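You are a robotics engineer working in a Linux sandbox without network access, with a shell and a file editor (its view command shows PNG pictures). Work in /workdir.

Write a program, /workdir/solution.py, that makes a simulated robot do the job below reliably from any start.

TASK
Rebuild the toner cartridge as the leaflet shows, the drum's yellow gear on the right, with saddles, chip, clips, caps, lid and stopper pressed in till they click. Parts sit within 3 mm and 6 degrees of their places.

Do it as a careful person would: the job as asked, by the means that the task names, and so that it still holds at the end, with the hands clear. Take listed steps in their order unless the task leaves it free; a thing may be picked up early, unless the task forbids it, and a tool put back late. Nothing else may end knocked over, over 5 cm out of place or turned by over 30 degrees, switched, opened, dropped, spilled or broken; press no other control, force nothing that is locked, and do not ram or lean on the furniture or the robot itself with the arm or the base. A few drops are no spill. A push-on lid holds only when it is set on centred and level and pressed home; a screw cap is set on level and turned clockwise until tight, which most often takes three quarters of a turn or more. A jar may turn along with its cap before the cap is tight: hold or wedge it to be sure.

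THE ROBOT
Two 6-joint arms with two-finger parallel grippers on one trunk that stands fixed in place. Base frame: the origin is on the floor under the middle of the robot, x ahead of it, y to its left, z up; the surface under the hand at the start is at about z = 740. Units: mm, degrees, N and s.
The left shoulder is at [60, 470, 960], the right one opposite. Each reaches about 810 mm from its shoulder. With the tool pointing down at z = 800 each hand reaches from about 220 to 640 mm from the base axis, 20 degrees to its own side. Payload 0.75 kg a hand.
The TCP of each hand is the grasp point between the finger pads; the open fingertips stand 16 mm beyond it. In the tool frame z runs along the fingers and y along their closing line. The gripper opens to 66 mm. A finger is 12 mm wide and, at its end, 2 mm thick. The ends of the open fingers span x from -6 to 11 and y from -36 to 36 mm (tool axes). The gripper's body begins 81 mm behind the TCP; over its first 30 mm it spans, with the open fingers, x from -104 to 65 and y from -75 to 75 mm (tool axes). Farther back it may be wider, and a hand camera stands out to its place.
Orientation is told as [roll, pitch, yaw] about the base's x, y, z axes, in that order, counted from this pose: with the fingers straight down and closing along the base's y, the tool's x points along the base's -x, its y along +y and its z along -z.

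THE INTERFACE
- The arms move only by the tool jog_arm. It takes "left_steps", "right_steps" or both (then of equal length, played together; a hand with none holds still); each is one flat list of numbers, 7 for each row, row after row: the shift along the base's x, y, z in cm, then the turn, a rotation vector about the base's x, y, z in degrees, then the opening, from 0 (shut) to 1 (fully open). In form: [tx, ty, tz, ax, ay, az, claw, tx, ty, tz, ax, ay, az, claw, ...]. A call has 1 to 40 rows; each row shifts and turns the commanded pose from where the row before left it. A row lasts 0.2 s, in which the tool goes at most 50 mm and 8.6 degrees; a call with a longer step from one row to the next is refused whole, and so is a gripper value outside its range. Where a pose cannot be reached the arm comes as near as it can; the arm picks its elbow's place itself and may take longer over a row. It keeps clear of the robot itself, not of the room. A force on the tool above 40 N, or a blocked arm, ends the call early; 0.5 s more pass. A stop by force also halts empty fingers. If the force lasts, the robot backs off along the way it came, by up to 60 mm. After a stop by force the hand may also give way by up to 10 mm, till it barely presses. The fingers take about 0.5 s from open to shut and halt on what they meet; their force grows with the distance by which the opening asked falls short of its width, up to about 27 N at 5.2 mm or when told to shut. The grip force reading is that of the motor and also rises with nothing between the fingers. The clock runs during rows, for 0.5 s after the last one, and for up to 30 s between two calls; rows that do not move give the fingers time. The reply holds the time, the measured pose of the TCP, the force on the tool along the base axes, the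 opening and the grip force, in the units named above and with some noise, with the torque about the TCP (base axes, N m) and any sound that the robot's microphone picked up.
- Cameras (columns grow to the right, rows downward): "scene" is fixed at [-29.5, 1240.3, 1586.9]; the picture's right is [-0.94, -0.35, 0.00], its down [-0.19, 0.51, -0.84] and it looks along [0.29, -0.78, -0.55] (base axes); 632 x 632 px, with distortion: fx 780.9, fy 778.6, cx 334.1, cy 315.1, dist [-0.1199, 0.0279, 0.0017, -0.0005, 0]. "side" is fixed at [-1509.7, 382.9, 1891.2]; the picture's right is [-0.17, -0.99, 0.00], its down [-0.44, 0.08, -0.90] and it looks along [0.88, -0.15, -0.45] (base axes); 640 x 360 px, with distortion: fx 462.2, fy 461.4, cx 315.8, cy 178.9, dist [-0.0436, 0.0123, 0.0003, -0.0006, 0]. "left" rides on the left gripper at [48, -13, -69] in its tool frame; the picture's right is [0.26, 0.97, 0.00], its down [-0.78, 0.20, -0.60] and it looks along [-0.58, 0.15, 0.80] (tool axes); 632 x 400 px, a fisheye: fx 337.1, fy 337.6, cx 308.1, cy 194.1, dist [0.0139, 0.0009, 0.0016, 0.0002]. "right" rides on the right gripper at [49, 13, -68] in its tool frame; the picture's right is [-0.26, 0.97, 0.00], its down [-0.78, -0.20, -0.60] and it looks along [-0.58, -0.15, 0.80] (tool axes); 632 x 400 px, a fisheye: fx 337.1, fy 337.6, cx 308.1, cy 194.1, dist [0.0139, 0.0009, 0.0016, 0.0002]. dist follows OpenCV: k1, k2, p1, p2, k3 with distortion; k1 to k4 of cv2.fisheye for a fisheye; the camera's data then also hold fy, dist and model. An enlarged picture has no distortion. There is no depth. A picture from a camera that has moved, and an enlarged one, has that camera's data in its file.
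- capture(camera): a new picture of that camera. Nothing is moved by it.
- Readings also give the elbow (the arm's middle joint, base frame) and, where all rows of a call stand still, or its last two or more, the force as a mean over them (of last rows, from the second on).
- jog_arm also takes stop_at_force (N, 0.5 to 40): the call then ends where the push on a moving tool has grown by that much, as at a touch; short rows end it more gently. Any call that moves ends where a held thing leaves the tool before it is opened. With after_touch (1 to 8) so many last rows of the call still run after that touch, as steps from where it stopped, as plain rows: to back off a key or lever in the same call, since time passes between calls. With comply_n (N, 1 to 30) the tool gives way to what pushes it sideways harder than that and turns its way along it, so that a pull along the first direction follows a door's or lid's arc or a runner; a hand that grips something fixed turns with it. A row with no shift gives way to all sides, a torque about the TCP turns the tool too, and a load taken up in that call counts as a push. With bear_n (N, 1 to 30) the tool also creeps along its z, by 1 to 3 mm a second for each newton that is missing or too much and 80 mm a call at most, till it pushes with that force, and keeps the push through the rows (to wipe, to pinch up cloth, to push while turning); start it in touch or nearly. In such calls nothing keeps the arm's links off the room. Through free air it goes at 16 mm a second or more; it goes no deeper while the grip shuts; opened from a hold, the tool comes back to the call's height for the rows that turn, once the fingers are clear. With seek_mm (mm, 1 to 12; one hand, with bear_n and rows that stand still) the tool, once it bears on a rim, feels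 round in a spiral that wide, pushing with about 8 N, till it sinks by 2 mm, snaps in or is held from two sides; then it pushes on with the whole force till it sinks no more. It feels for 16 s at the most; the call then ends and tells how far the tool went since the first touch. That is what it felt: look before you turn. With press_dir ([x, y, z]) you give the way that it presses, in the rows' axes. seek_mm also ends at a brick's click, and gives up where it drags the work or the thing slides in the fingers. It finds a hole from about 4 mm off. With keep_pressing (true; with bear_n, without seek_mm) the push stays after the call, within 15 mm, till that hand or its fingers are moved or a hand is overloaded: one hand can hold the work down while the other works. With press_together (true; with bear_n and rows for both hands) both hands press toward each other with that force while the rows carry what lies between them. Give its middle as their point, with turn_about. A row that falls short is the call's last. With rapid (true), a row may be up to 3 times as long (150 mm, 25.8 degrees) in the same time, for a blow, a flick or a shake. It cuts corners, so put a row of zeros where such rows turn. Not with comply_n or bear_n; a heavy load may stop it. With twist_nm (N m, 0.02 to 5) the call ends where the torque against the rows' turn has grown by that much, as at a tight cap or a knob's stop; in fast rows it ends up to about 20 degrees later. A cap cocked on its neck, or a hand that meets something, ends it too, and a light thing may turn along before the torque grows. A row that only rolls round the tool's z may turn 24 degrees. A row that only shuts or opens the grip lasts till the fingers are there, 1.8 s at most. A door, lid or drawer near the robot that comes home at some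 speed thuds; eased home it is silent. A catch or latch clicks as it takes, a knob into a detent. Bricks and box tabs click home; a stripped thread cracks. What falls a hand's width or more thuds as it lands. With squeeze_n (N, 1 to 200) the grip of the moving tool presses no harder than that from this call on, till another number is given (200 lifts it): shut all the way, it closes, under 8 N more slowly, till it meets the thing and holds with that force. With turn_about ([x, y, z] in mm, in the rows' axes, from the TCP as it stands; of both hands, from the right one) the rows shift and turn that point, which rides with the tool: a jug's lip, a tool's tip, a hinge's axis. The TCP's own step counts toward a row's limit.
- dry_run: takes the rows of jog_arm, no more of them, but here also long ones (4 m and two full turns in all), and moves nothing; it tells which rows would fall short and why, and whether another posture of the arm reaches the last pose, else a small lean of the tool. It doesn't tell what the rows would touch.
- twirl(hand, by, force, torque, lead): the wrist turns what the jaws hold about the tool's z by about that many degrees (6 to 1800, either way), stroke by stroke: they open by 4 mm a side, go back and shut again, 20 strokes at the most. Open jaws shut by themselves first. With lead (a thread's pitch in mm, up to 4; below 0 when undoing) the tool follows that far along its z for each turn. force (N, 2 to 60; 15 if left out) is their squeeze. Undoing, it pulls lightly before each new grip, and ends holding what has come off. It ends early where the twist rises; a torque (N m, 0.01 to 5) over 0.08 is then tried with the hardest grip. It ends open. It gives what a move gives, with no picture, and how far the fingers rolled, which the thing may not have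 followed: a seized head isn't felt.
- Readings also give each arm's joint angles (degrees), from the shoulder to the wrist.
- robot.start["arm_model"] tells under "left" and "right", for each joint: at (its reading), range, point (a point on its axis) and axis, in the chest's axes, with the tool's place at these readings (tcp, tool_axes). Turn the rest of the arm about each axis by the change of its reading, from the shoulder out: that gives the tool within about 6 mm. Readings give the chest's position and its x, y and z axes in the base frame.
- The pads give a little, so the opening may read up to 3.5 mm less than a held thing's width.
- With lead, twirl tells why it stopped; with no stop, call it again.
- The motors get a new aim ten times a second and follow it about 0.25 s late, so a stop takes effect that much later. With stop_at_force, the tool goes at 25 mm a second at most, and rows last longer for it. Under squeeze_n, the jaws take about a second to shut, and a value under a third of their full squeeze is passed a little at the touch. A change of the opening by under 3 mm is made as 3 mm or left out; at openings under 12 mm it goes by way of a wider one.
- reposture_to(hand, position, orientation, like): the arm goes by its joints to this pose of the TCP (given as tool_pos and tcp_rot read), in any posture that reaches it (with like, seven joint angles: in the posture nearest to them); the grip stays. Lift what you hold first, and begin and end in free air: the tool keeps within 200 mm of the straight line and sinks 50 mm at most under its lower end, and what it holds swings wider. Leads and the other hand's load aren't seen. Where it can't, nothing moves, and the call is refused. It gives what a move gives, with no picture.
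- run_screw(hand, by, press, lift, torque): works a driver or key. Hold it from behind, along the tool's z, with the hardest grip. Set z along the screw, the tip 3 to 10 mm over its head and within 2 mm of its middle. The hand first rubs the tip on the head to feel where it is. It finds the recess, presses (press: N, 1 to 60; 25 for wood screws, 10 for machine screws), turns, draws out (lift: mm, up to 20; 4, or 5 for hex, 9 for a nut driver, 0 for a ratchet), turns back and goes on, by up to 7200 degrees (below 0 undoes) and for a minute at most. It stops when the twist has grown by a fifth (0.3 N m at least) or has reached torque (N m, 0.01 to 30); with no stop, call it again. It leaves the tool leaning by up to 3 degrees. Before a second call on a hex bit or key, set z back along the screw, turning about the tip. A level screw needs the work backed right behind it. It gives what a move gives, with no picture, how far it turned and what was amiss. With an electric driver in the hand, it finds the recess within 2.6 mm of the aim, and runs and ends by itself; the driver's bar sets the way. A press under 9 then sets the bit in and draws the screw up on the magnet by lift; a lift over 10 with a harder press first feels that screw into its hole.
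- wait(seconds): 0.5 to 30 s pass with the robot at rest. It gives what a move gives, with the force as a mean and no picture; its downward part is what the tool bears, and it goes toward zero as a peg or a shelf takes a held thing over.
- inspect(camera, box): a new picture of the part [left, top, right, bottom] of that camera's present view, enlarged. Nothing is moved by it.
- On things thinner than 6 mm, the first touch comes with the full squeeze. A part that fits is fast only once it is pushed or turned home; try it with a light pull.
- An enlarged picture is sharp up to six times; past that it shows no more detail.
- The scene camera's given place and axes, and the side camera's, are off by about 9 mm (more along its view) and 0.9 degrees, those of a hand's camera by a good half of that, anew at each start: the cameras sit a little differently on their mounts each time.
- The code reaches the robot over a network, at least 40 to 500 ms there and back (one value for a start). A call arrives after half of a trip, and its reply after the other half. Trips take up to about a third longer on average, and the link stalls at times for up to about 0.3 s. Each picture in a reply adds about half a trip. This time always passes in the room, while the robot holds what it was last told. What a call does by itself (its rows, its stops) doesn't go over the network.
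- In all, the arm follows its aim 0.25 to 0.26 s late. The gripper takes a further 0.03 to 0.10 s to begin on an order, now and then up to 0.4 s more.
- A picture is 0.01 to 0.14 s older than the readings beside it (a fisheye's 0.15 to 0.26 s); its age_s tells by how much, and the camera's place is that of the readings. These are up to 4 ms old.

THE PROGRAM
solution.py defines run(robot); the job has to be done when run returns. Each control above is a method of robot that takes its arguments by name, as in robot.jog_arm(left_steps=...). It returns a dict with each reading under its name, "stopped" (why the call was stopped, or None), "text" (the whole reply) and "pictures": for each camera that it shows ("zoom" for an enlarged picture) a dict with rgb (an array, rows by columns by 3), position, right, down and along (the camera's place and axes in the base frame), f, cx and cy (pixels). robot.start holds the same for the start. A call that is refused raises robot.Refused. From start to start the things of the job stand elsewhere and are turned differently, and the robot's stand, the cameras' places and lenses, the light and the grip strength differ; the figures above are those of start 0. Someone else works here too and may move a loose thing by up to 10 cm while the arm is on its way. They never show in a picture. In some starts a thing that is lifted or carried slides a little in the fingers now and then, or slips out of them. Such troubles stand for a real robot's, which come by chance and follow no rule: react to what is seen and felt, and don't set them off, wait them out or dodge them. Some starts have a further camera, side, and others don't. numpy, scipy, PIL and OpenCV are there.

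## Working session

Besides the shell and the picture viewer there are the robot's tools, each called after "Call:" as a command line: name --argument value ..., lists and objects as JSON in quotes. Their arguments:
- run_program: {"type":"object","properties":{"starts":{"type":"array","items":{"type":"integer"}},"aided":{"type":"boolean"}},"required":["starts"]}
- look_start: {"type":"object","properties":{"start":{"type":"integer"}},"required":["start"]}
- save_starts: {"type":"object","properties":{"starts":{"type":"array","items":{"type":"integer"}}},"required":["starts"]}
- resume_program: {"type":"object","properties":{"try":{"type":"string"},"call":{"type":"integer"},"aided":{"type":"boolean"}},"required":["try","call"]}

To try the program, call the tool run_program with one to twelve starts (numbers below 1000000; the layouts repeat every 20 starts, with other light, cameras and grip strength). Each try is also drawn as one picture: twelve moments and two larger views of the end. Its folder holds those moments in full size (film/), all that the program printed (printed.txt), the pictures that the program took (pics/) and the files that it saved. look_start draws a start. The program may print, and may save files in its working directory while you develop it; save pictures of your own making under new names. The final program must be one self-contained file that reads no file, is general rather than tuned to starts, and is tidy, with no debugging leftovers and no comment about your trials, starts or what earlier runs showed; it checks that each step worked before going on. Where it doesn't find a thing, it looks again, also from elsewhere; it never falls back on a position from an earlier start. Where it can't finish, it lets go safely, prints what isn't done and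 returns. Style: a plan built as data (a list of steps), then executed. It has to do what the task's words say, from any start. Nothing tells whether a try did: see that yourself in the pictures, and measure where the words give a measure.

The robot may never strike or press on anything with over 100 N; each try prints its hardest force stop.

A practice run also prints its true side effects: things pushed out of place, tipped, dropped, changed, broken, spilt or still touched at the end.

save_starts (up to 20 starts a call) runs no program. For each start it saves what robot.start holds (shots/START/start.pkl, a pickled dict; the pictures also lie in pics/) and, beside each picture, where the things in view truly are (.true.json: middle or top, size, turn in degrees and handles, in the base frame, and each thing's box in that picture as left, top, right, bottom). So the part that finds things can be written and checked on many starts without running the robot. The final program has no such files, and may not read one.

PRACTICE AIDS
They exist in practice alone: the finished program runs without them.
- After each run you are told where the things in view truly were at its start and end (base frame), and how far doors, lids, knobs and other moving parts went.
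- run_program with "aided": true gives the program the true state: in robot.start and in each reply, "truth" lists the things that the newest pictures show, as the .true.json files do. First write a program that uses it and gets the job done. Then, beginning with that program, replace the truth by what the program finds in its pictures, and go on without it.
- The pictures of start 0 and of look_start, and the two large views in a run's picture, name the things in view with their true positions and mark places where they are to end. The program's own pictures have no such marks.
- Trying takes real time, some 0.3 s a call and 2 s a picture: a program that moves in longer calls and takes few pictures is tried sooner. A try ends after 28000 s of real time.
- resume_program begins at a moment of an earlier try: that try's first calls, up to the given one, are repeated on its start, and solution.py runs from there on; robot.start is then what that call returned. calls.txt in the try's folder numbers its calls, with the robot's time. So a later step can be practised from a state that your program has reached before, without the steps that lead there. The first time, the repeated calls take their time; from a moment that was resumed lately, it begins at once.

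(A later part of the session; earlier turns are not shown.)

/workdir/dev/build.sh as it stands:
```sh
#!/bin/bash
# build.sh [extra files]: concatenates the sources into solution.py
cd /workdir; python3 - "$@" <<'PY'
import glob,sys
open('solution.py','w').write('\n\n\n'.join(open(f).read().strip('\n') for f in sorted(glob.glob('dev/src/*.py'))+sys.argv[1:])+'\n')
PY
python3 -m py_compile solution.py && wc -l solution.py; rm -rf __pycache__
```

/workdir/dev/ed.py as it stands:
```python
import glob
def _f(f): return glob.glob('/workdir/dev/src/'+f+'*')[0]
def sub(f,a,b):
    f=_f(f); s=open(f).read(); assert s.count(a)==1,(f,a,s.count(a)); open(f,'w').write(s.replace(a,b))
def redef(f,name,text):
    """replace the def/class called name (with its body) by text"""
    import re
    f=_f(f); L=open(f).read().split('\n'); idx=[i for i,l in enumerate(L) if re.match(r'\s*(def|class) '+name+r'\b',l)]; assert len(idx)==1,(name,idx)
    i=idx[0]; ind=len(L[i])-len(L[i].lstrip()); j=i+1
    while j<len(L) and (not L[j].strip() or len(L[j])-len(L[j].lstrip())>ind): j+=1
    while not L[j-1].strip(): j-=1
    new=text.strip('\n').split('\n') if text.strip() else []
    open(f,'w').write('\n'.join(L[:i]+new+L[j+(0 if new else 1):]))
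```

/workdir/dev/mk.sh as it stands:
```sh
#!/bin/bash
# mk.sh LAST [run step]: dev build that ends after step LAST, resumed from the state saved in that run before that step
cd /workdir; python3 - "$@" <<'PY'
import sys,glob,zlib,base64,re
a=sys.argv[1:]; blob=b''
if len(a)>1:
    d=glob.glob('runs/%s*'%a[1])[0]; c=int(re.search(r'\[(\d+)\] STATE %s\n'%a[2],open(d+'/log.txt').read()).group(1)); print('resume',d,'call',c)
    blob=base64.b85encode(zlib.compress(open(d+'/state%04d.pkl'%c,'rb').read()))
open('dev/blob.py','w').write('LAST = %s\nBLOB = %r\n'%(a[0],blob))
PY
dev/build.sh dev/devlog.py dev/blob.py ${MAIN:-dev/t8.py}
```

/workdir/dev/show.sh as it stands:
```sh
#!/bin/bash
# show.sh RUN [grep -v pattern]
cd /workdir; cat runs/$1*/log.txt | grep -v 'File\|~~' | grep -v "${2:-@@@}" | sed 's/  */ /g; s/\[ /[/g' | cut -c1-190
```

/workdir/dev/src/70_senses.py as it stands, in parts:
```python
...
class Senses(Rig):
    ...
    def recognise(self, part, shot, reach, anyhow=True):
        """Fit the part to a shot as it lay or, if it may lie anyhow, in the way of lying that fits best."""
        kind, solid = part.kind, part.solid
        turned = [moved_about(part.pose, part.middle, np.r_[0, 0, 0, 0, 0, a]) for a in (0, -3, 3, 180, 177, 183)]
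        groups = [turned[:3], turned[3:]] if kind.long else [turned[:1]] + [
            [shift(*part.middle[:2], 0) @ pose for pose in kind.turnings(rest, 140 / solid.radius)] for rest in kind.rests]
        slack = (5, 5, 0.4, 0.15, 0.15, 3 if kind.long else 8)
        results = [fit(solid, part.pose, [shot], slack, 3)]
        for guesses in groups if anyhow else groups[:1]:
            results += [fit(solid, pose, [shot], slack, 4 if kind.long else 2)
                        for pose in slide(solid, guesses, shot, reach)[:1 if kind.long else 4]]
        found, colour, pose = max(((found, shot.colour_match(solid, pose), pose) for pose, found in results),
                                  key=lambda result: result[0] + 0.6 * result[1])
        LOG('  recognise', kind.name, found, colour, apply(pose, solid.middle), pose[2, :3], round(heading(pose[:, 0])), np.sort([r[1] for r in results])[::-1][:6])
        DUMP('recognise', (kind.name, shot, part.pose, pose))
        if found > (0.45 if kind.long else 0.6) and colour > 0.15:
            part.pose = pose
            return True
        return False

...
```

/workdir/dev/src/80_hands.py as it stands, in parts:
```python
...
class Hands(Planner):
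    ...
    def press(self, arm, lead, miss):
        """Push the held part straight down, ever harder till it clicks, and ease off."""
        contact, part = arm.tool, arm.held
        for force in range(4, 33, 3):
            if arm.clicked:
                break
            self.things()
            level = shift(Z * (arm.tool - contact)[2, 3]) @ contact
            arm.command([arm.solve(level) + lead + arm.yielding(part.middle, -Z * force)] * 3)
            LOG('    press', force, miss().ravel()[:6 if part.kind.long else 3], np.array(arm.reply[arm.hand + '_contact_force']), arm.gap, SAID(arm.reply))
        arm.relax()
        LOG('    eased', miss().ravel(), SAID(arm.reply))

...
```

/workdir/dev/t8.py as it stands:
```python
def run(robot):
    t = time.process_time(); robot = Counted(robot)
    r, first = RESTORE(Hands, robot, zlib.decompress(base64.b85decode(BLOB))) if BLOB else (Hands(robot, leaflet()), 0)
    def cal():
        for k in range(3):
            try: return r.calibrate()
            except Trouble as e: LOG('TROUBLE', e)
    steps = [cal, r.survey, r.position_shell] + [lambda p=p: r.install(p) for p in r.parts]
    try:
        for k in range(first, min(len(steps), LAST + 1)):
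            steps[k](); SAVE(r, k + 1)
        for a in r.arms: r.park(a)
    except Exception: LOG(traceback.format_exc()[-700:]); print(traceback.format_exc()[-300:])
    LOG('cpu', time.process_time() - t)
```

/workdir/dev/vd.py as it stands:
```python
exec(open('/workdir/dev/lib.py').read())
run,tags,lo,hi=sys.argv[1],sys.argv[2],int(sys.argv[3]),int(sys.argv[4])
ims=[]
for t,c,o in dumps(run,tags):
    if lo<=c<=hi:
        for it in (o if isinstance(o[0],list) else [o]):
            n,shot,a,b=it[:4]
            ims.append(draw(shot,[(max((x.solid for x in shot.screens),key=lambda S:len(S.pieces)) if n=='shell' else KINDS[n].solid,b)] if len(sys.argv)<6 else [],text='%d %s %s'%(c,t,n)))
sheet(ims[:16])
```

View /workdir/dev/m1.png

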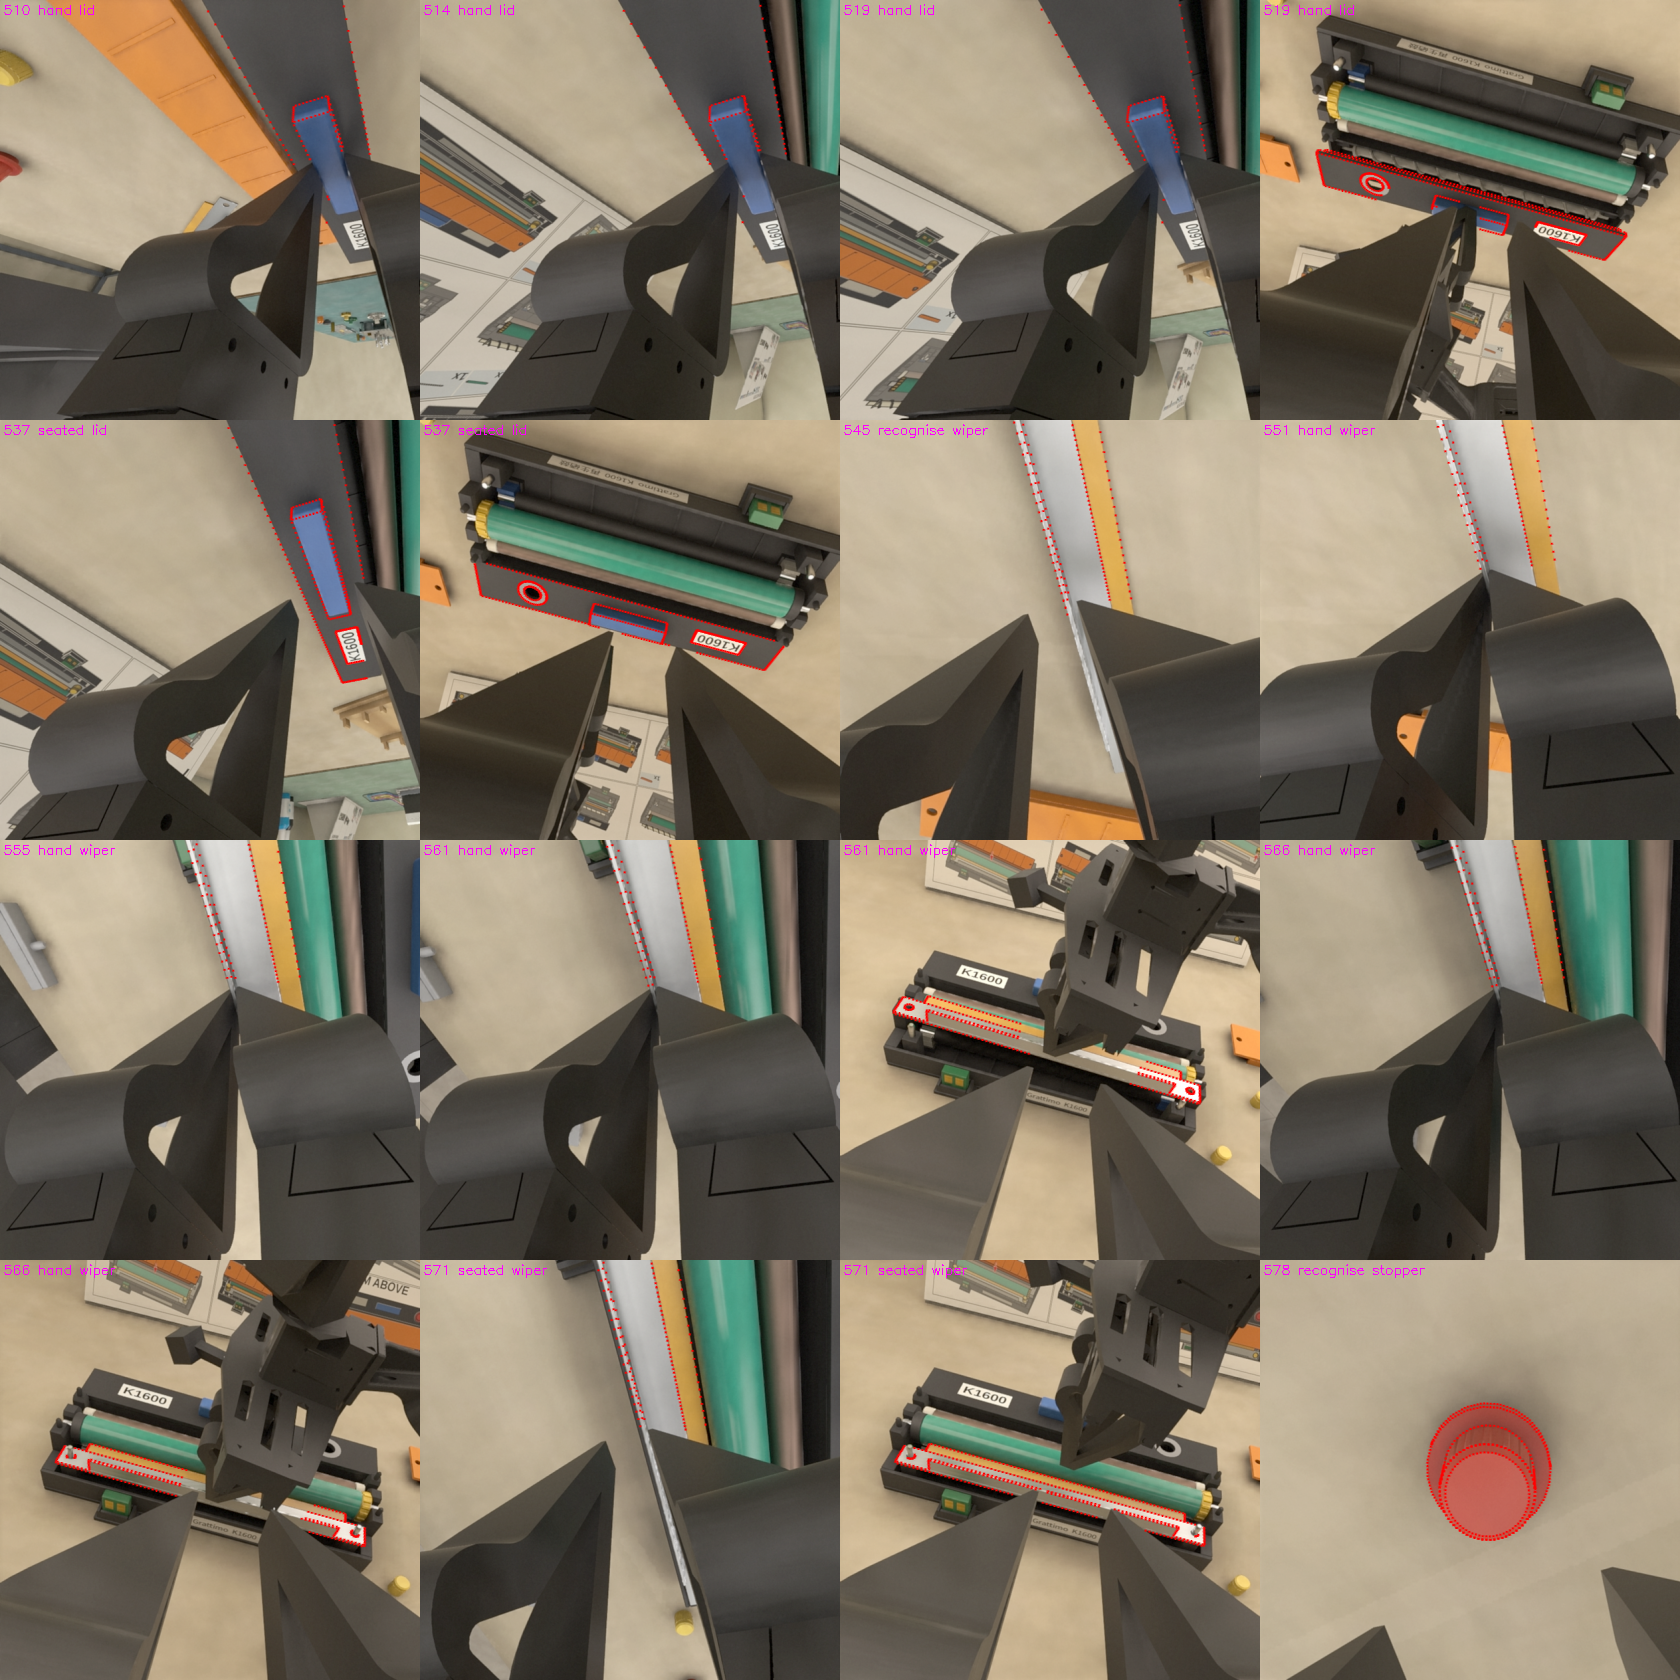

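View /workdir/dev/m.png

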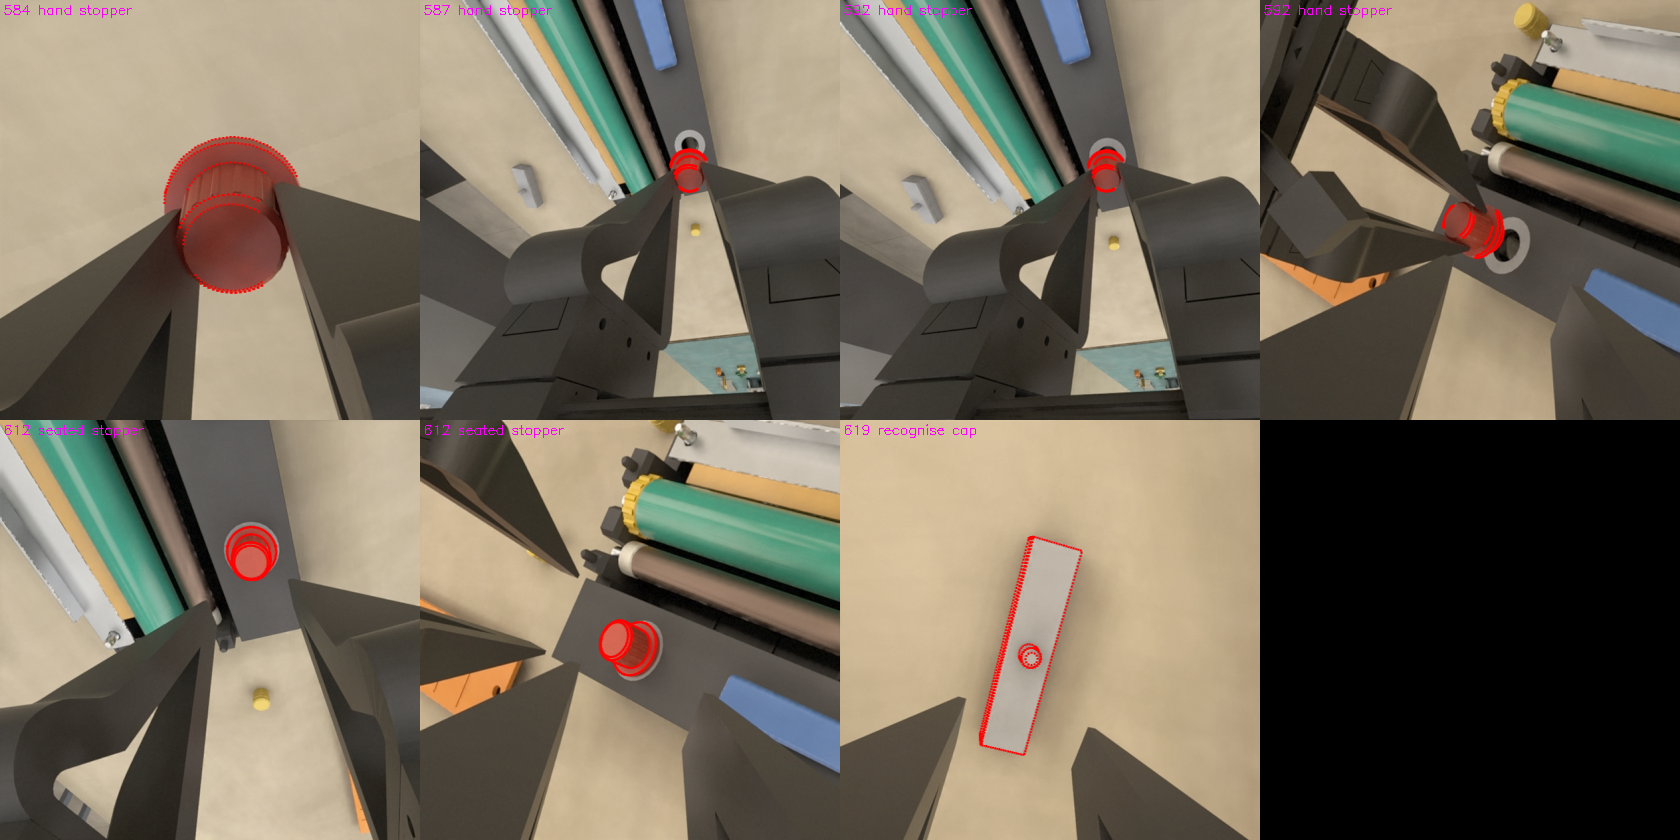

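```bash
cd /workdir; python3 - <<'EOF'
exec(open('/workdir/dev/ed.py').read())
sub('70',"if found > (0.45 if kind.long else 0.6) and colour > 0.15:","if found > (0.45 if kind.long or not anyhow else 0.6) and colour > 0.15:")
sub('80',"for force in range(4, 33, 3):","for force in range(4, 37, 4):")
EOF
dev/mk.sh 17 032_start16 13
```

```text
resume runs/032_start16 call 614
1647 solution.py
```

Call:
resume_program --try "032_start16" --call 614

```text
start 16: the program ran to its end; ended at 2274 s after 36 calls; force stops 0; side effects: none; picture: runs/033_start16/film.png
truly, at the start (base frame, mm): cartridge shell middle [452.0, 20.0, 763.0], turned -91.0 degrees; charge roller middle [311.0, 276.0, 762.0], turned -71.0 degrees; toner auger middle [360.0, 292.0, 763.0], turned -71.0 degrees; developer roller middle [409.0, 309.0, 763.0], turned -71.0 degrees; imaging drum middle [459.0, 326.0, 768.0], turned -71.0 degrees; drum wiper middle [341.0, -397.0, 746.0], turned 29.0 degrees; drum cover middle [503.0, -320.0, 745.0], turned -90.0 degrees; white roller saddle middle [307.0, 114.0, 746.0], turned 85.0 degrees; wiper clip middle [423.0, -208.0, 746.0], turned 97.0 degrees; bearing cap middle [318.0, -42.0, 746.0], turned 168.0 degrees; blue roller saddle middle [332.0, 46.0, 746.0], turned -117.0 degrees; wiper clip middle [345.0, -162.0, 746.0], turned 109.0 degrees; bearing cap middle [258.0, -93.0, 750.0], turned -28.0 degrees; counter chip middle [262.0, -16.0, 744.0], turned 178.0 degrees; hopper lid middle [574.0, -284.0, 750.0], turned 87.0 degrees; hopper stopper middle [335.0, -242.0, 750.0], turned -112.0 degrees
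truly, at the end (base frame, mm): cartridge shell middle [403.0, -1.0, 763.0], turned -91.0 degrees; charge roller middle [385.0, -1.0, 756.0], turned 89.0 degrees; toner auger middle [452.0, -3.0, 756.0], turned 89.0 degrees; developer roller middle [417.0, -1.0, 767.0], turned 89.0 degrees; imaging drum middle [396.0, -2.0, 772.0], turned -91.0 degrees; drum wiper middle [369.0, -1.0, 776.0], turned -90.0 degrees; drum cover middle [503.0, -320.0, 745.0], turned -90.0 degrees; wiper clip middle [423.0, -208.0, 746.0], turned 97.0 degrees; bearing cap middle [225.0, 47.0, 746.0], turned -6.0 degrees; blue roller saddle middle [384.0, -109.0, 751.0], turned 90.0 degrees; wiper clip middle [345.0, -162.0, 746.0], turned 109.0 degrees; bearing cap middle [406.0, 126.0, 790.0], turned -91.0 degrees; counter chip middle [345.0, 69.0, 755.0], turned 90.0 degrees; hopper lid middle [452.0, -2.0, 777.0], turned -90.0 degrees; hopper stopper middle [451.0, -87.0, 781.0], turned 150.0 degrees; roller rest middle [384.0, 301.0, 754.0], turned -71.0 degrees
nstall
    self.carry(part)
    ~~~~~~~~~~^^^^^^
  File "solution.py", line 1521, in carry
    self.take(part, transfer)
    ~~~~~~~~~^^^^^^^^^^^^^^^^
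  File "solution.py", line 1356, in take
    raise Trouble('the %s is not where it was' % part.name)
<run_path>.Trouble: the cap is not where it was
```

```bash
cd /workdir; dev/show.sh 033
```

```text
[614] workplace [410.75 -3.81 740. ] [410.75 -3.81 740. ]
[614] plan cap 1.13 L(254,-94,up2)15°w12=0.6 L(403,123,up2)15°w12=0.6
[619] recognise cap 0.51 0.96 [255.4 -94.43 750.35] [-0. -0. 1.] 152 [0.51 0.51]
[619] take cap left 24 [0.5 -0.26 0.13 0.01 0.02 -0.22]
[620] approach [0.9] [-0.06 -0.18 2.74]
[621] close in -0.12 [0.31 -0.38 -0.07] []
[622] gripped 11.2 12 [-0.78 -1.09 -0.32 -0.14 -0.03 0.21]
[624] in hand cap 0.74 [1.78 0.01 -1.45 -0.62 -0.54 0.23] 11.2
[627] shell 0.59 [0.59 0.58 0.61] [0.15 0.07 0.3 0.04 0.02 -0.22]
[627] in hand cap 0.54 [0.12 -0.63 -0.55 -0.23 -1.63 -1.15] 11.2
[630] observer True
[632] shell 0.67 [0.67 0.67 0.65] [-0.2 0.19 0.02 0.02 -0.02 -0.04]
[632] shell 0.8 [0.8 0.78 0.81] [0.13 0.46 0.4 0.05 -0.07 0.15]
[632] in hand cap 0.65 [-0.92 0.22 0.47 -0.41 0.62 -0.13] 11.2
[633] approach [0.3] [-0.04 -0.27 -0.05]
[634] down (0, 0) [-0.1 0.28 3.35 -0.1 0.28 3.35] []
[635] press 4 [0.11 0.6 1.46] [2.1 -1.9 7.6] 11.2 []
[636] press 8 [0.13 0.72 0.35] [0.1 0. 12. ] 11.2 ['heard: snap']
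[637] eased [0.14 0.71 0.47 0.14 0.71 0.47] []
[642] shell 0.77 [0.77 0.77 0.75] [-0.61 0.36 0.36 0.05 -0. -0.03]
[642] shell 0.81 [0.81 0.78 0.8 ] [-0.31 0.39 0.53 0.07 -0.08 0.18]
[642] seated 0.82 [0.17 -0.22 0.15 -0.01 -0.13 -0.29]
[644] find shell 0.66 [0.33 -0.14 0.74 -0.32 0.02 0.14]
[644] STATE 14
[644] workplace [411.13 -3.47 740. ] [411.13 -3.47 740. ]
[644] plan cap 3.57 L(213,44,up0)45°w52=1.7 L(401,-130,up2)45°w52=1.9
[650] recognise cap 0.78 0.03 [221.22 45.24 747.09] [1. 0. -0.] 7 [0.78 0.73]
[650] Traceback (most recent call last):
 steps[k](); SAVE(r, k + 1)
 steps = [cal, r.survey, r.position_shell] + [lambda p=p: r.install(p) for p in r.parts]
 self.carry(part)
 self.take(part, transfer)
 raise Trouble('the %s is not where it was' % part.name)
<run_path>.Trouble: the cap is not where it was

[650] cpu 10.22
```

```bash
cd /workdir; export OMP_NUM_THREADS=1 OPENBLAS_NUM_THREADS=1; python3 dev/vd.py 033 'hand|seated|recognise' 620 660
```

```text
(no output)
```

View /workdir/dev/m.png

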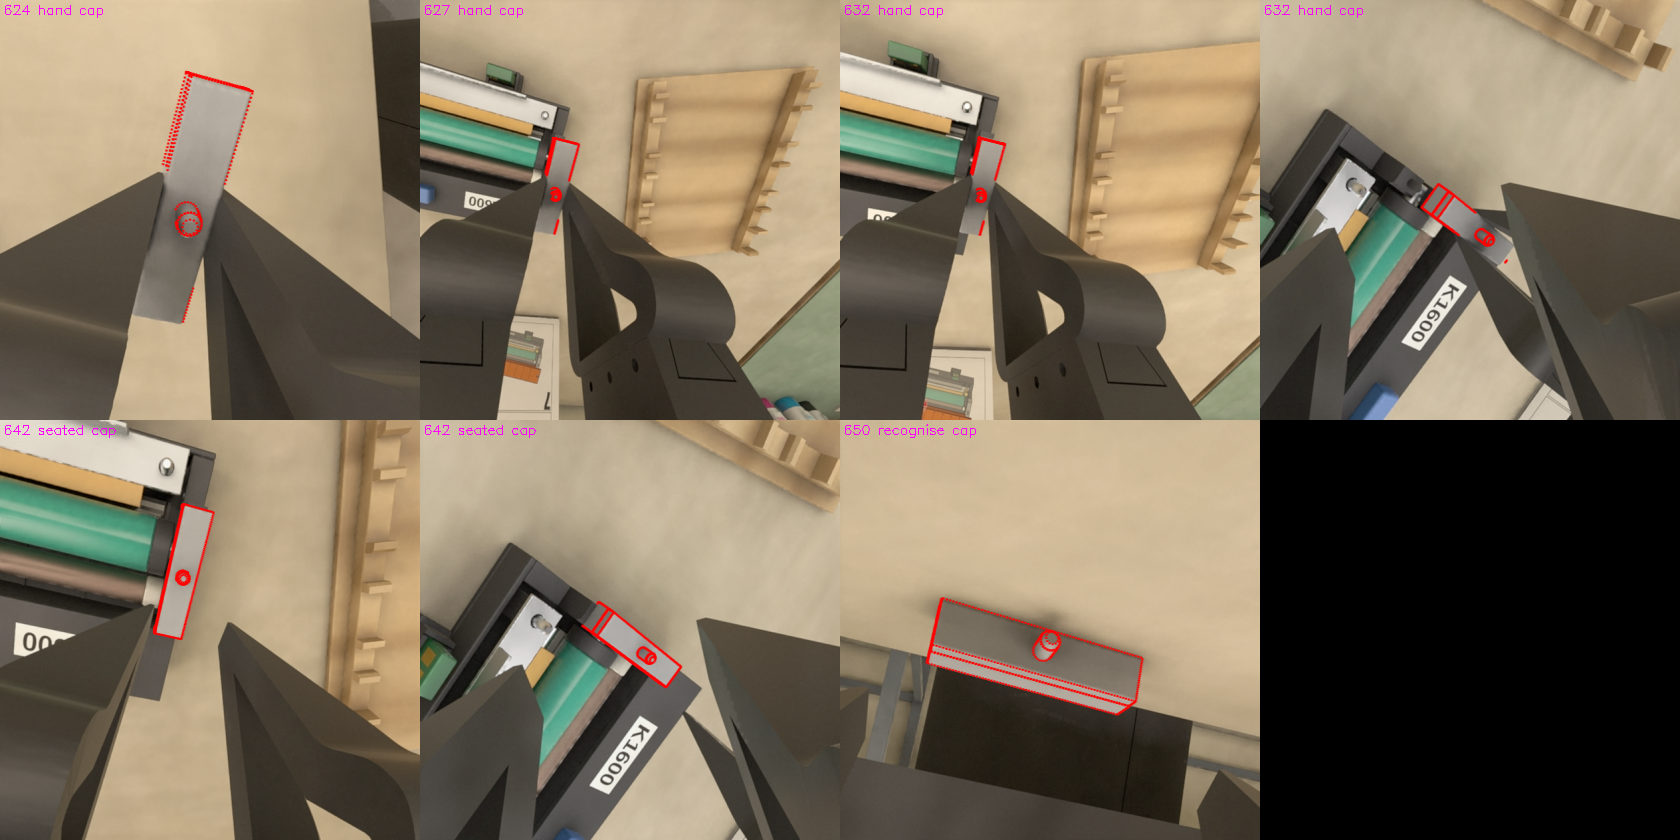

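```bash
cd /workdir; python3 - <<'EOF'
exec(open('/workdir/dev/ed.py').read())
sub('70',"if found > (0.45 if kind.long or not anyhow else 0.6) and colour > 0.15:","if found > (0.45 if kind.long or not anyhow else 0.6) and (colour > 0.15 or found > 0.65 and not anyhow):")
EOF
dev/mk.sh 17 033_start16 14
```

```text
resume runs/033_start16 call 644
1647 solution.py
```

Call:
resume_program --try "033_start16" --call 644

```text
start 16: the program ran to its end; ended at 2797 s after 173 calls; force stops 0; side effects: none; picture: runs/034_start16/film.png
truly, at the start (base frame, mm): cartridge shell middle [452.0, 20.0, 763.0], turned -91.0 degrees; charge roller middle [311.0, 276.0, 762.0], turned -71.0 degrees; toner auger middle [360.0, 292.0, 763.0], turned -71.0 degrees; developer roller middle [409.0, 309.0, 763.0], turned -71.0 degrees; imaging drum middle [459.0, 326.0, 768.0], turned -71.0 degrees; drum wiper middle [341.0, -397.0, 746.0], turned 29.0 degrees; drum cover middle [503.0, -320.0, 745.0], turned -90.0 degrees; white roller saddle middle [307.0, 114.0, 746.0], turned 85.0 degrees; wiper clip middle [423.0, -208.0, 746.0], turned 97.0 degrees; bearing cap middle [318.0, -42.0, 746.0], turned 168.0 degrees; blue roller saddle middle [332.0, 46.0, 746.0], turned -117.0 degrees; wiper clip middle [345.0, -162.0, 746.0], turned 109.0 degrees; bearing cap middle [258.0, -93.0, 750.0], turned -28.0 degrees; counter chip middle [262.0, -16.0, 744.0], turned 178.0 degrees; hopper lid middle [574.0, -284.0, 750.0], turned 87.0 degrees; hopper stopper middle [335.0, -242.0, 750.0], turned -112.0 degrees
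truly, at the end (base frame, mm): cartridge shell middle [403.0, -3.0, 763.0], turned -90.0 degrees; charge roller middle [384.0, -3.0, 756.0], turned 90.0 degrees; developer roller middle [416.0, -2.0, 767.0], turned 90.0 degrees; imaging drum middle [395.0, -3.0, 772.0], turned -90.0 degrees; drum wiper middle [368.0, -3.0, 776.0], turned -90.0 degrees; drum cover middle [405.0, -2.0, 791.0], turned 90.0 degrees; white roller saddle middle [384.0, 105.0, 751.0], turned -89.0 degrees; wiper clip middle [365.0, -115.0, 779.0], turned 28.0 degrees; bearing cap middle [405.0, -130.0, 791.0], turned 90.0 degrees; blue roller saddle middle [385.0, -111.0, 751.0], turned 91.0 degrees; wiper clip middle [363.0, 109.0, 779.0], turned -14.0 degrees; bearing cap middle [403.0, 125.0, 790.0], turned -90.0 degrees; counter chip middle [343.0, 67.0, 755.0], turned 90.0 degrees; hopper lid middle [451.0, -2.0, 777.0], turned -90.0 degrees; hopper stopper middle [452.0, -87.0, 781.0], turned 151.0 degrees; roller rest middle [384.0, 301.0, 754.0], turned -71.0 degrees
```

```bash
cd /workdir; dev/show.sh 034
```

```text
[644] workplace [411.13 -3.47 740. ] [411.13 -3.47 740. ]
[644] plan cap 3.57 L(213,44,up0)45°w52=1.7 L(401,-130,up2)45°w52=1.9
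[650] recognise cap 0.79 0.03 [221.33 44.81 747. ] [1. 0. -0.] 2 [0.79 0.78]
[650] take cap left 64 [-2.13 -0.34 0.99 -0. 0.04 -5.11]
[651] approach [0.8] [1.31 -0.66 0.56]
[652] close in 0.59 [0.74 -0.79 0.03] []
[653] gripped 51.1 52 [-0.62 -0.18 -0.52 -0.19 -0.15 -0.13]
[655] in hand cap 0.88 [-0.67 0.34 0.6 0.21 -1.04 -0.05] 51.1
[659] shell 0.64 [0.64 0.38 0.64] [-0.53 0.49 0.72 0.03 -0.02 -0.05]
[659] in hand cap 0.55 [-0.44 0.16 1.05 -0.06 0.54 0. ] 51.1
[661] observer True
[663] shell 0.64 [0.64 0.66 0.58] [0.11 0. 0.32 0.01 0.02 -0.06]
[663] shell 0.65 [0.65 0.65 0.44] [-0.79 -1.18 -0.11 0.06 0.02 0.13]
[663] in hand cap 0.63 [0.85 -0.73 -1.49 -0.18 -0.76 -0.2 ] 51.1
[664] approach [0.4] [0.37 -0.14 0.29]
[665] down (0, 0) [0.15 0.22 6.02 0.15 0.22 6.02] []
[666] press 4 [-0.14 -0.16 2.42] [2.4 -3.4 2.2] 51.1 []
[667] press 8 [-0.33 -0.5 1.14] [-1. 1.6 9.5] 51.1 []
[668] press 12 [-0.22 -0.21 0.08] [2.2 -3.1 13.1] 51.1 ['heard: snap']
[669] eased [-0.72 -0.49 0.24 -0.72 -0.49 0.24] []
[674] shell 0.6 [0.6 0.62 0.6 ] [0.42 0.23 0.49 -0.02 0.07 -0.01]
[674] shell 0.69 [0.69 0.69 0.41] [-0.6 -1.47 -0.12 0.06 0.04 0.17]
[674] seated 0.83 [-0.07 -0.19 0.04 0.04 0.53 -0.21]
[676] find shell 0.75 [0.37 -0.36 0.79 -0.03 0.13 0.03]
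[676] STATE 15
[676] workplace [411.02 -2.37 740. ] [411.02 -2.37 740. ]
[676] plan clip 1.33 R(342,-164,up2)30°w13=0.6 R(363,110,up2)30°w13=0.8
[680] recognise clip 0.91 0.98 [342.71 -164.74 746.85] [-0. 0. 1.] 2 [0.91 0.91]
[680] take clip right 25 [0.42 -0.1 0.18 -0. 0.02 2.23]
[682] approach [2.2, 0.2] [0.12 0.13 -0.13]
[683] close in 0.9 [0.76 0.57 0.68] []
[684] gripped 11.9 13 [0.39 0.59 0.45 -0.03 0.29 0.09]
[686] in hand clip 1.0 [0.5 0.14 -0.03 0.02 0.2 -0.11] 11.9
[690] shell 0.6 [0.6 0.59 0.6 ] [-0.61 -0.45 0.49 0.05 -0.01 0.09]
[690] in hand clip 0.8 [0.27 0.01 -0.25 -0.04 0.35 -0. ] 11.9
[693] observer True
[695] shell 0.66 [0.66 0.67 0.67] [-0.16 -0.06 0.45 0.04 -0.03 0.07]
[695] shell 0.65 [0.65 0.65 0.66] [-0.09 0.31 -0.14 -0.02 -0.03 -0. ]
[695] in hand clip 0.78 [-0.61 -0.15 1.35 -0.15 -2.11 -0.08] 11.9
[697] approach [2.2, 0.6] [-0.46 -0.34 -0.71]
[698] down (0, 0) [-0.08 -0.49 7.92 -0.08 -0.49 7.92] []
[699] press 4 [2.28 -1.84 1.77] [-0.7 -1.9 3.1] 11.9 []
[700] press 8 [1.56 -1.63 1.15] [-0.6 -2.2 12. ] 11.9 []
[701] press 12 [1.83 -1.81 0.93] [-1. -1.2 13.7] 11.9 []
[702] press 16 [1.53 -2.12 0.13] [3.4 8.9 15.9] 11.9 ['heard: snap']
[703] eased [1.83 -1.61 0.63 1.83 -1.61 0.63] []
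[708] shell 0.81 [0.81 0.78 0.77] [1.67 0.43 0.39 0.04 -0.01 0.74]
[708] shell 0.64 [0.64 0.65 0.62] [0.9 0.68 -0.44 -0.09 -0.08 0.47]
[708] seated 0.77 [-0.12 0.52 0.54 -0.41 -0.51 -0.06]
[711] find shell 0.59 [0.01 0.35 0.62 -0.02 0.41 -0.39]
[711] STATE 16
[711] workplace [410.31 -3.92 740. ] [410.31 -3.92 740. ]
[711] plan clip 0.1 R(420,-209,up2)0°w13=0.1 R(361,-115,up2)0°w13=0.1
[716] recognise clip 0.95 0.99 [419.97 -209.7 746.79] [-0. 0. 1.] -2 [0.95 0.95]
[716] take clip right 25 [-0.2 0.02 0.15 0. -0.01 -2.56]
[717] approach [0.9] [0.52 0.7 1.07]
[718] close in -0.31 [0.02 0.97 -0.31] []
[719] gripped 11.9 13 [-0.27 0.81 -0.92 -0.08 0.2 0.37]
[721] in hand clip 0.86 [-0.19 0.01 0.59 -0.16 -1.3 0. ] 11.9
[724] shell 0.65 [0.65 0.63 0.63] [-0.25 0.16 0.25 -0.01 0.01 0.18]
[724] in hand clip 0.81 [0.11 -0.14 0.26 -0.36 0.16 -0.01] 11.9
[727] observer True
[729] shell 0.56 [0.56 0.54 0.55] [-0.94 -0.74 -0.28 0.04 0.01 0.32]
[729] shell 0.64 [0.59 0.64 0.57] [0.77 -1.1 -0.19 0.04 0.01 -0.33]
[729] in hand clip 0.81 [-0.39 0.07 0.66 -0.07 -0.43 -0. ] 11.9
[732] approach [0.7, 1.0, 0.6] [0.49 0.35 -0.03]
[733] down (0, 0) [0.02 0.07 5.87 0.02 0.07 5.87] []
[734] press 4 [0.57 -0.37 3.39] [2.8 2. 2.5] 11.9 []
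[735] press 8 [0.53 -0.5 2.48] [-2. -0.9 8.6] 11.9 []
[736] press 12 [0.43 -0.5 1.98] [-2.7 -2. 15.3] 11.9 []
[737] press 16 [0.33 -0.6 1.88] [-2. -0.4 18.1] 11.9 []
[738] press 20 [0.35 -0.56 1.59] [-2.5 -1.4 21.7] 11.9 []
[739] press 24 [0.35 -0.47 1.39] [-2.5 -0.1 24.4] 11.9 []
[740] press 28 [0.14 -0.35 1. ] [1. 2.7 28.6] 11.9 []
[741] press 32 [0.24 -0.35 0.9 ] [-1.8 -1. 31. ] 11.9 []
[742] press 36 [0.14 -0.25 0.6 ] [-0.1 2. 36.3] 11.9 []
[743] eased [0.43 -0.21 1.41 0.43 -0.21 1.41] []
[747] approach [1.6, 2.3, 1.2] [0.18 1.16 0.07]
[748] higher [0.05 0.69 2.9 -0.02 -0.1 0.38] 11.5
[749] press 4 [0.43 -0.21 1.31] [1.8 2.4 6.8] 11.5 []
[750] press 8 [0.45 -0.37 1.22] [-1.1 -0.5 8.5] 11.5 []
[751] press 12 [0.35 -0.37 0.92] [1.5 2.3 14.6] 11.5 []
[752] press 16 [0.21 -0.5 -0.19] [1. 1.6 17.4] 11.5 ['heard: snap']
[753] eased [0.41 -0.5 0.11 0.41 -0.5 0.11] []
[758] shell 0.61 [0.61 0.61 0.42] [-0.69 -0.02 -0.1 -0. -0.01 0.11]
[758] shell 0.6 [0.6 0.48 0.6 ] [1.03 -2. 0.05 -0.02 0.01 -0.06]
[758] seated 0.72 [1.38 0.22 -1.73 -0.77 -2.45 0.13]
[760] find shell 0.66 [1.69 0.4 0.5 -0.13 0.51 -0.26]
[760] STATE 17
[760] workplace [409.61 -4.52 740. ] [409.61 -4.52 740. ]
[760] plan cover 0.16 R(497,-323,up2)8°w48=0.1 R(401,-4,up2)8°w48=0.1
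[765] recognise cover 1.0 1.0 [498.95 -321.28 743.63] [0. -0. 1.] -90 [1. 1.]
[765] take cover right 60 [1.06 1.86 -0.51 -0. 0.03 -0.03]
[766] approach [0.2] [-0.22 0.02 0.24]
[767] close in 0.89 [2.07 0.7 0.8 ] []
[768] gripped 47.2 48 [2.5 0.61 0.59 0.16 -0.22 0.18]
[770] in hand cover 0.97 [-0.06 -0.02 0.25 -0.5 -0.03 0.07] 47.2
[774] shell 0.64 [0.64 0.63 0.48] [-0.45 -1.17 -0.23 0.02 0.04 0.16]
[774] in hand cover 0.96 [-0.31 0.06 -0.14 0.09 0.13 0.09] 47.2
[777] observer True
[779] shell 0.72 [0.72 0.72 0.72] [-0.02 -0.1 0.57 0.05 0.06 0.09]
[779] shell 0.72 [0.72 0.64 0.64] [0.24 -0.31 1.11 -0.08 0.05 -0.13]
[779] in hand cover 0.92 [1.4 -0.02 0.34 0.43 -0.47 -0.09] 47.2
[780] approach [0.3] [0.06 0.3 -1.32]
[781] down (0, 0) [-2.44 1.25 4.18 -2.41 1.83 8. ] []
[782] more [-2.58 0.74 3.24 -2.54 1.72 7.54]
[785] shell 0.73 [0.73 0.72 0.51] [-0.04 0.22 0.06 0.09 0.02 0.09]
[785] shell 0.7 [0.7 0.7 0.7] [0.19 0.28 0.59 -0.09 0.06 -0.09]
[785] in hand cover 0.92 [-0.19 0.08 -0.32 -0.06 0.61 -0. ] 47.2
[785] rests [-1.5 0.63 2.56 -1.42 1.48 8.84]
[788] shell 0.7 [0.7 0.47 0.29] [0.76 0.8 0.04 0.13 0.01 -0.04]
[788] shell 0.72 [0.72 0.73 0.72] [-0.08 0.29 0.48 -0.05 0.02 -0.12]
[788] in hand cover 0.88 [-0.07 -0.09 0.37 0.37 -0.14 0.05] 47.2
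[790] approach [0.8, 0.8] [-0.63 0.07 -0.9 ]
[791] down (0, 0) [-1.04 0.54 3.44 -1.04 0.07 5.15] []
[792] more [-1.05 0.55 3.26 -1.04 0.12 4.95]
[795] shell 0.77 [0.77 0.42 0.76] [-0.26 -0.14 0.18 0.03 0.04 0.01]
[795] shell 0.67 [0.67 0.67 0.67] [-0.37 -0.18 0.57 -0.12 0.03 0.04]
[795] in hand cover 0.95 [0.15 0.17 -0.7 -0.58 0.95 0.01] 47.2
[795] rests [-0.52 0.13 2.07 -0.47 0.03 7.19]
[798] shell 0.81 [0.81 0.8 0.81] [-0.06 -0.27 -0.24 0.02 0.02 0.03]
[798] shell 0.72 [0.72 0.72 0.72] [-0.03 0.24 0.54 -0.08 0.01 0.05]
[798] in hand cover 0.94 [0. -0.14 0.42 0.19 -0.11 0.03] 47.2
[801] approach [1.8, 2.1, 0.4] [-0.08 0.04 -0.45]
[802] down (1, 0) [-1.18 0.56 1.6 -1.18 -0.28 2.85] []
[803] more [-1.02 0.76 0.18 -1.01 -0.09 1.89]
[806] shell 0.73 [0.73 0.71 0.42] [0.21 0.5 0.13 0. 0.02 -0.08]
[806] shell 0.67 [0.67 0.68 0.68] [0.07 0.74 0.56 -0.15 0.02 -0.05]
[806] in hand cover 0.98 [-0.09 0.11 -0.4 -0.16 -0.62 0.01] 47.2
[806] rests [-0.7 0.74 1.86 -0.7 0.09 1.12]
[811] shell 0.72 [0.72 0.73 0.74] [-0.1 -0.1 -0.03 0.02 0.06 0.07]
[811] shell 0.66 [0.66 0.65 0.59] [-0.02 0.55 0.47 -0.16 0.01 0.13]
[811] seated 0.98 [-0.71 0.56 1.28 0.08 -0.3 0.07]
[813] find shell 0.66 [1.04 0.68 0.44 0.39 0.94 -0.14]
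[813] STATE 18
[817] cpu 30.17
```

View /workdir/runs/034_start16/film.png

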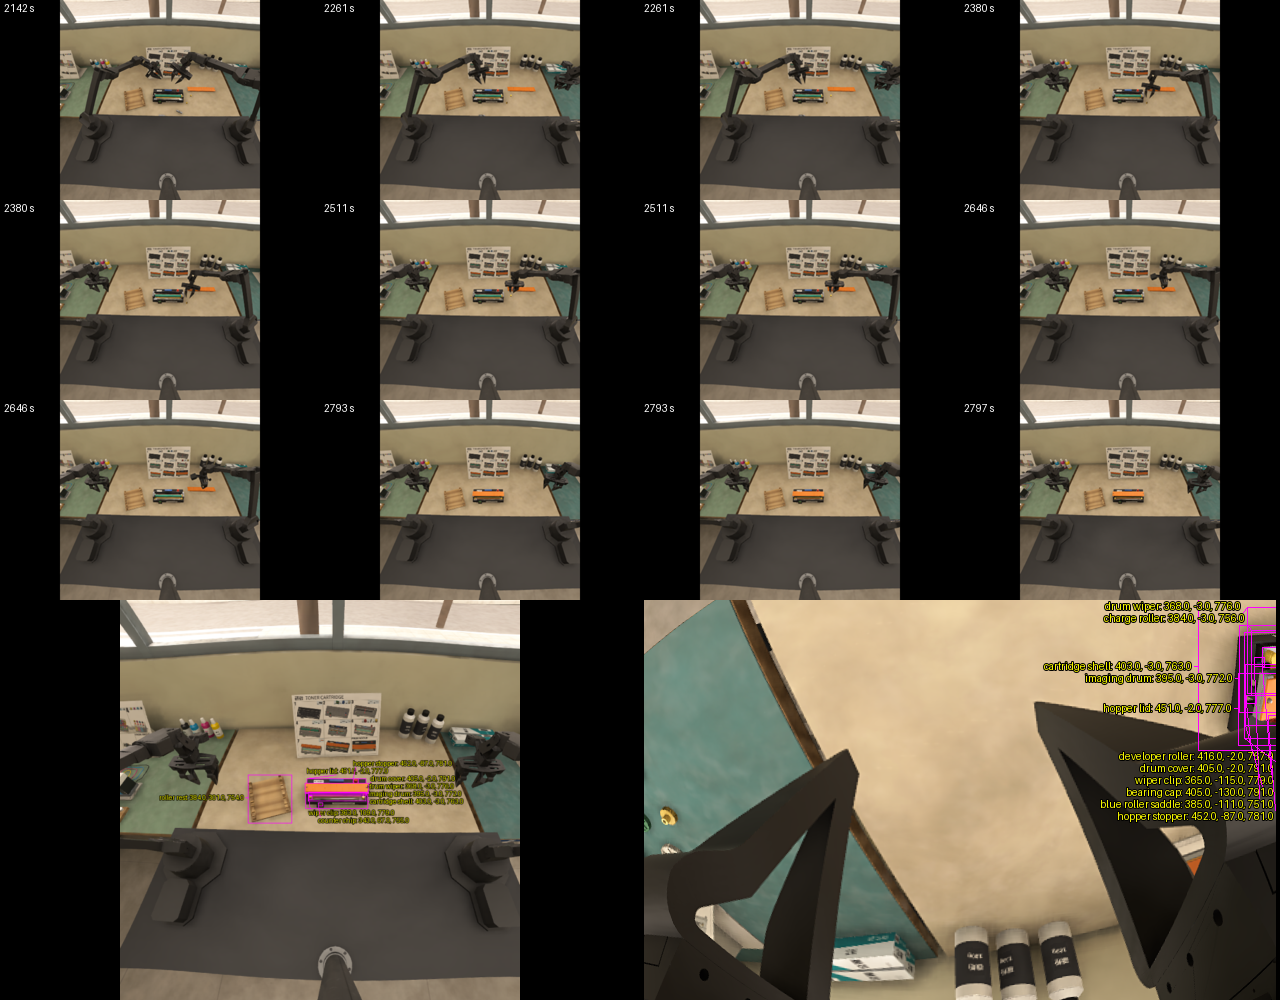

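```bash
cd /workdir; export OMP_NUM_THREADS=1 OPENBLAS_NUM_THREADS=1; python3 dev/vd.py 034 'hand|seated|recognise' 729 820; cp -r dev/src dev/src_v2
```

```text
(no output)
```

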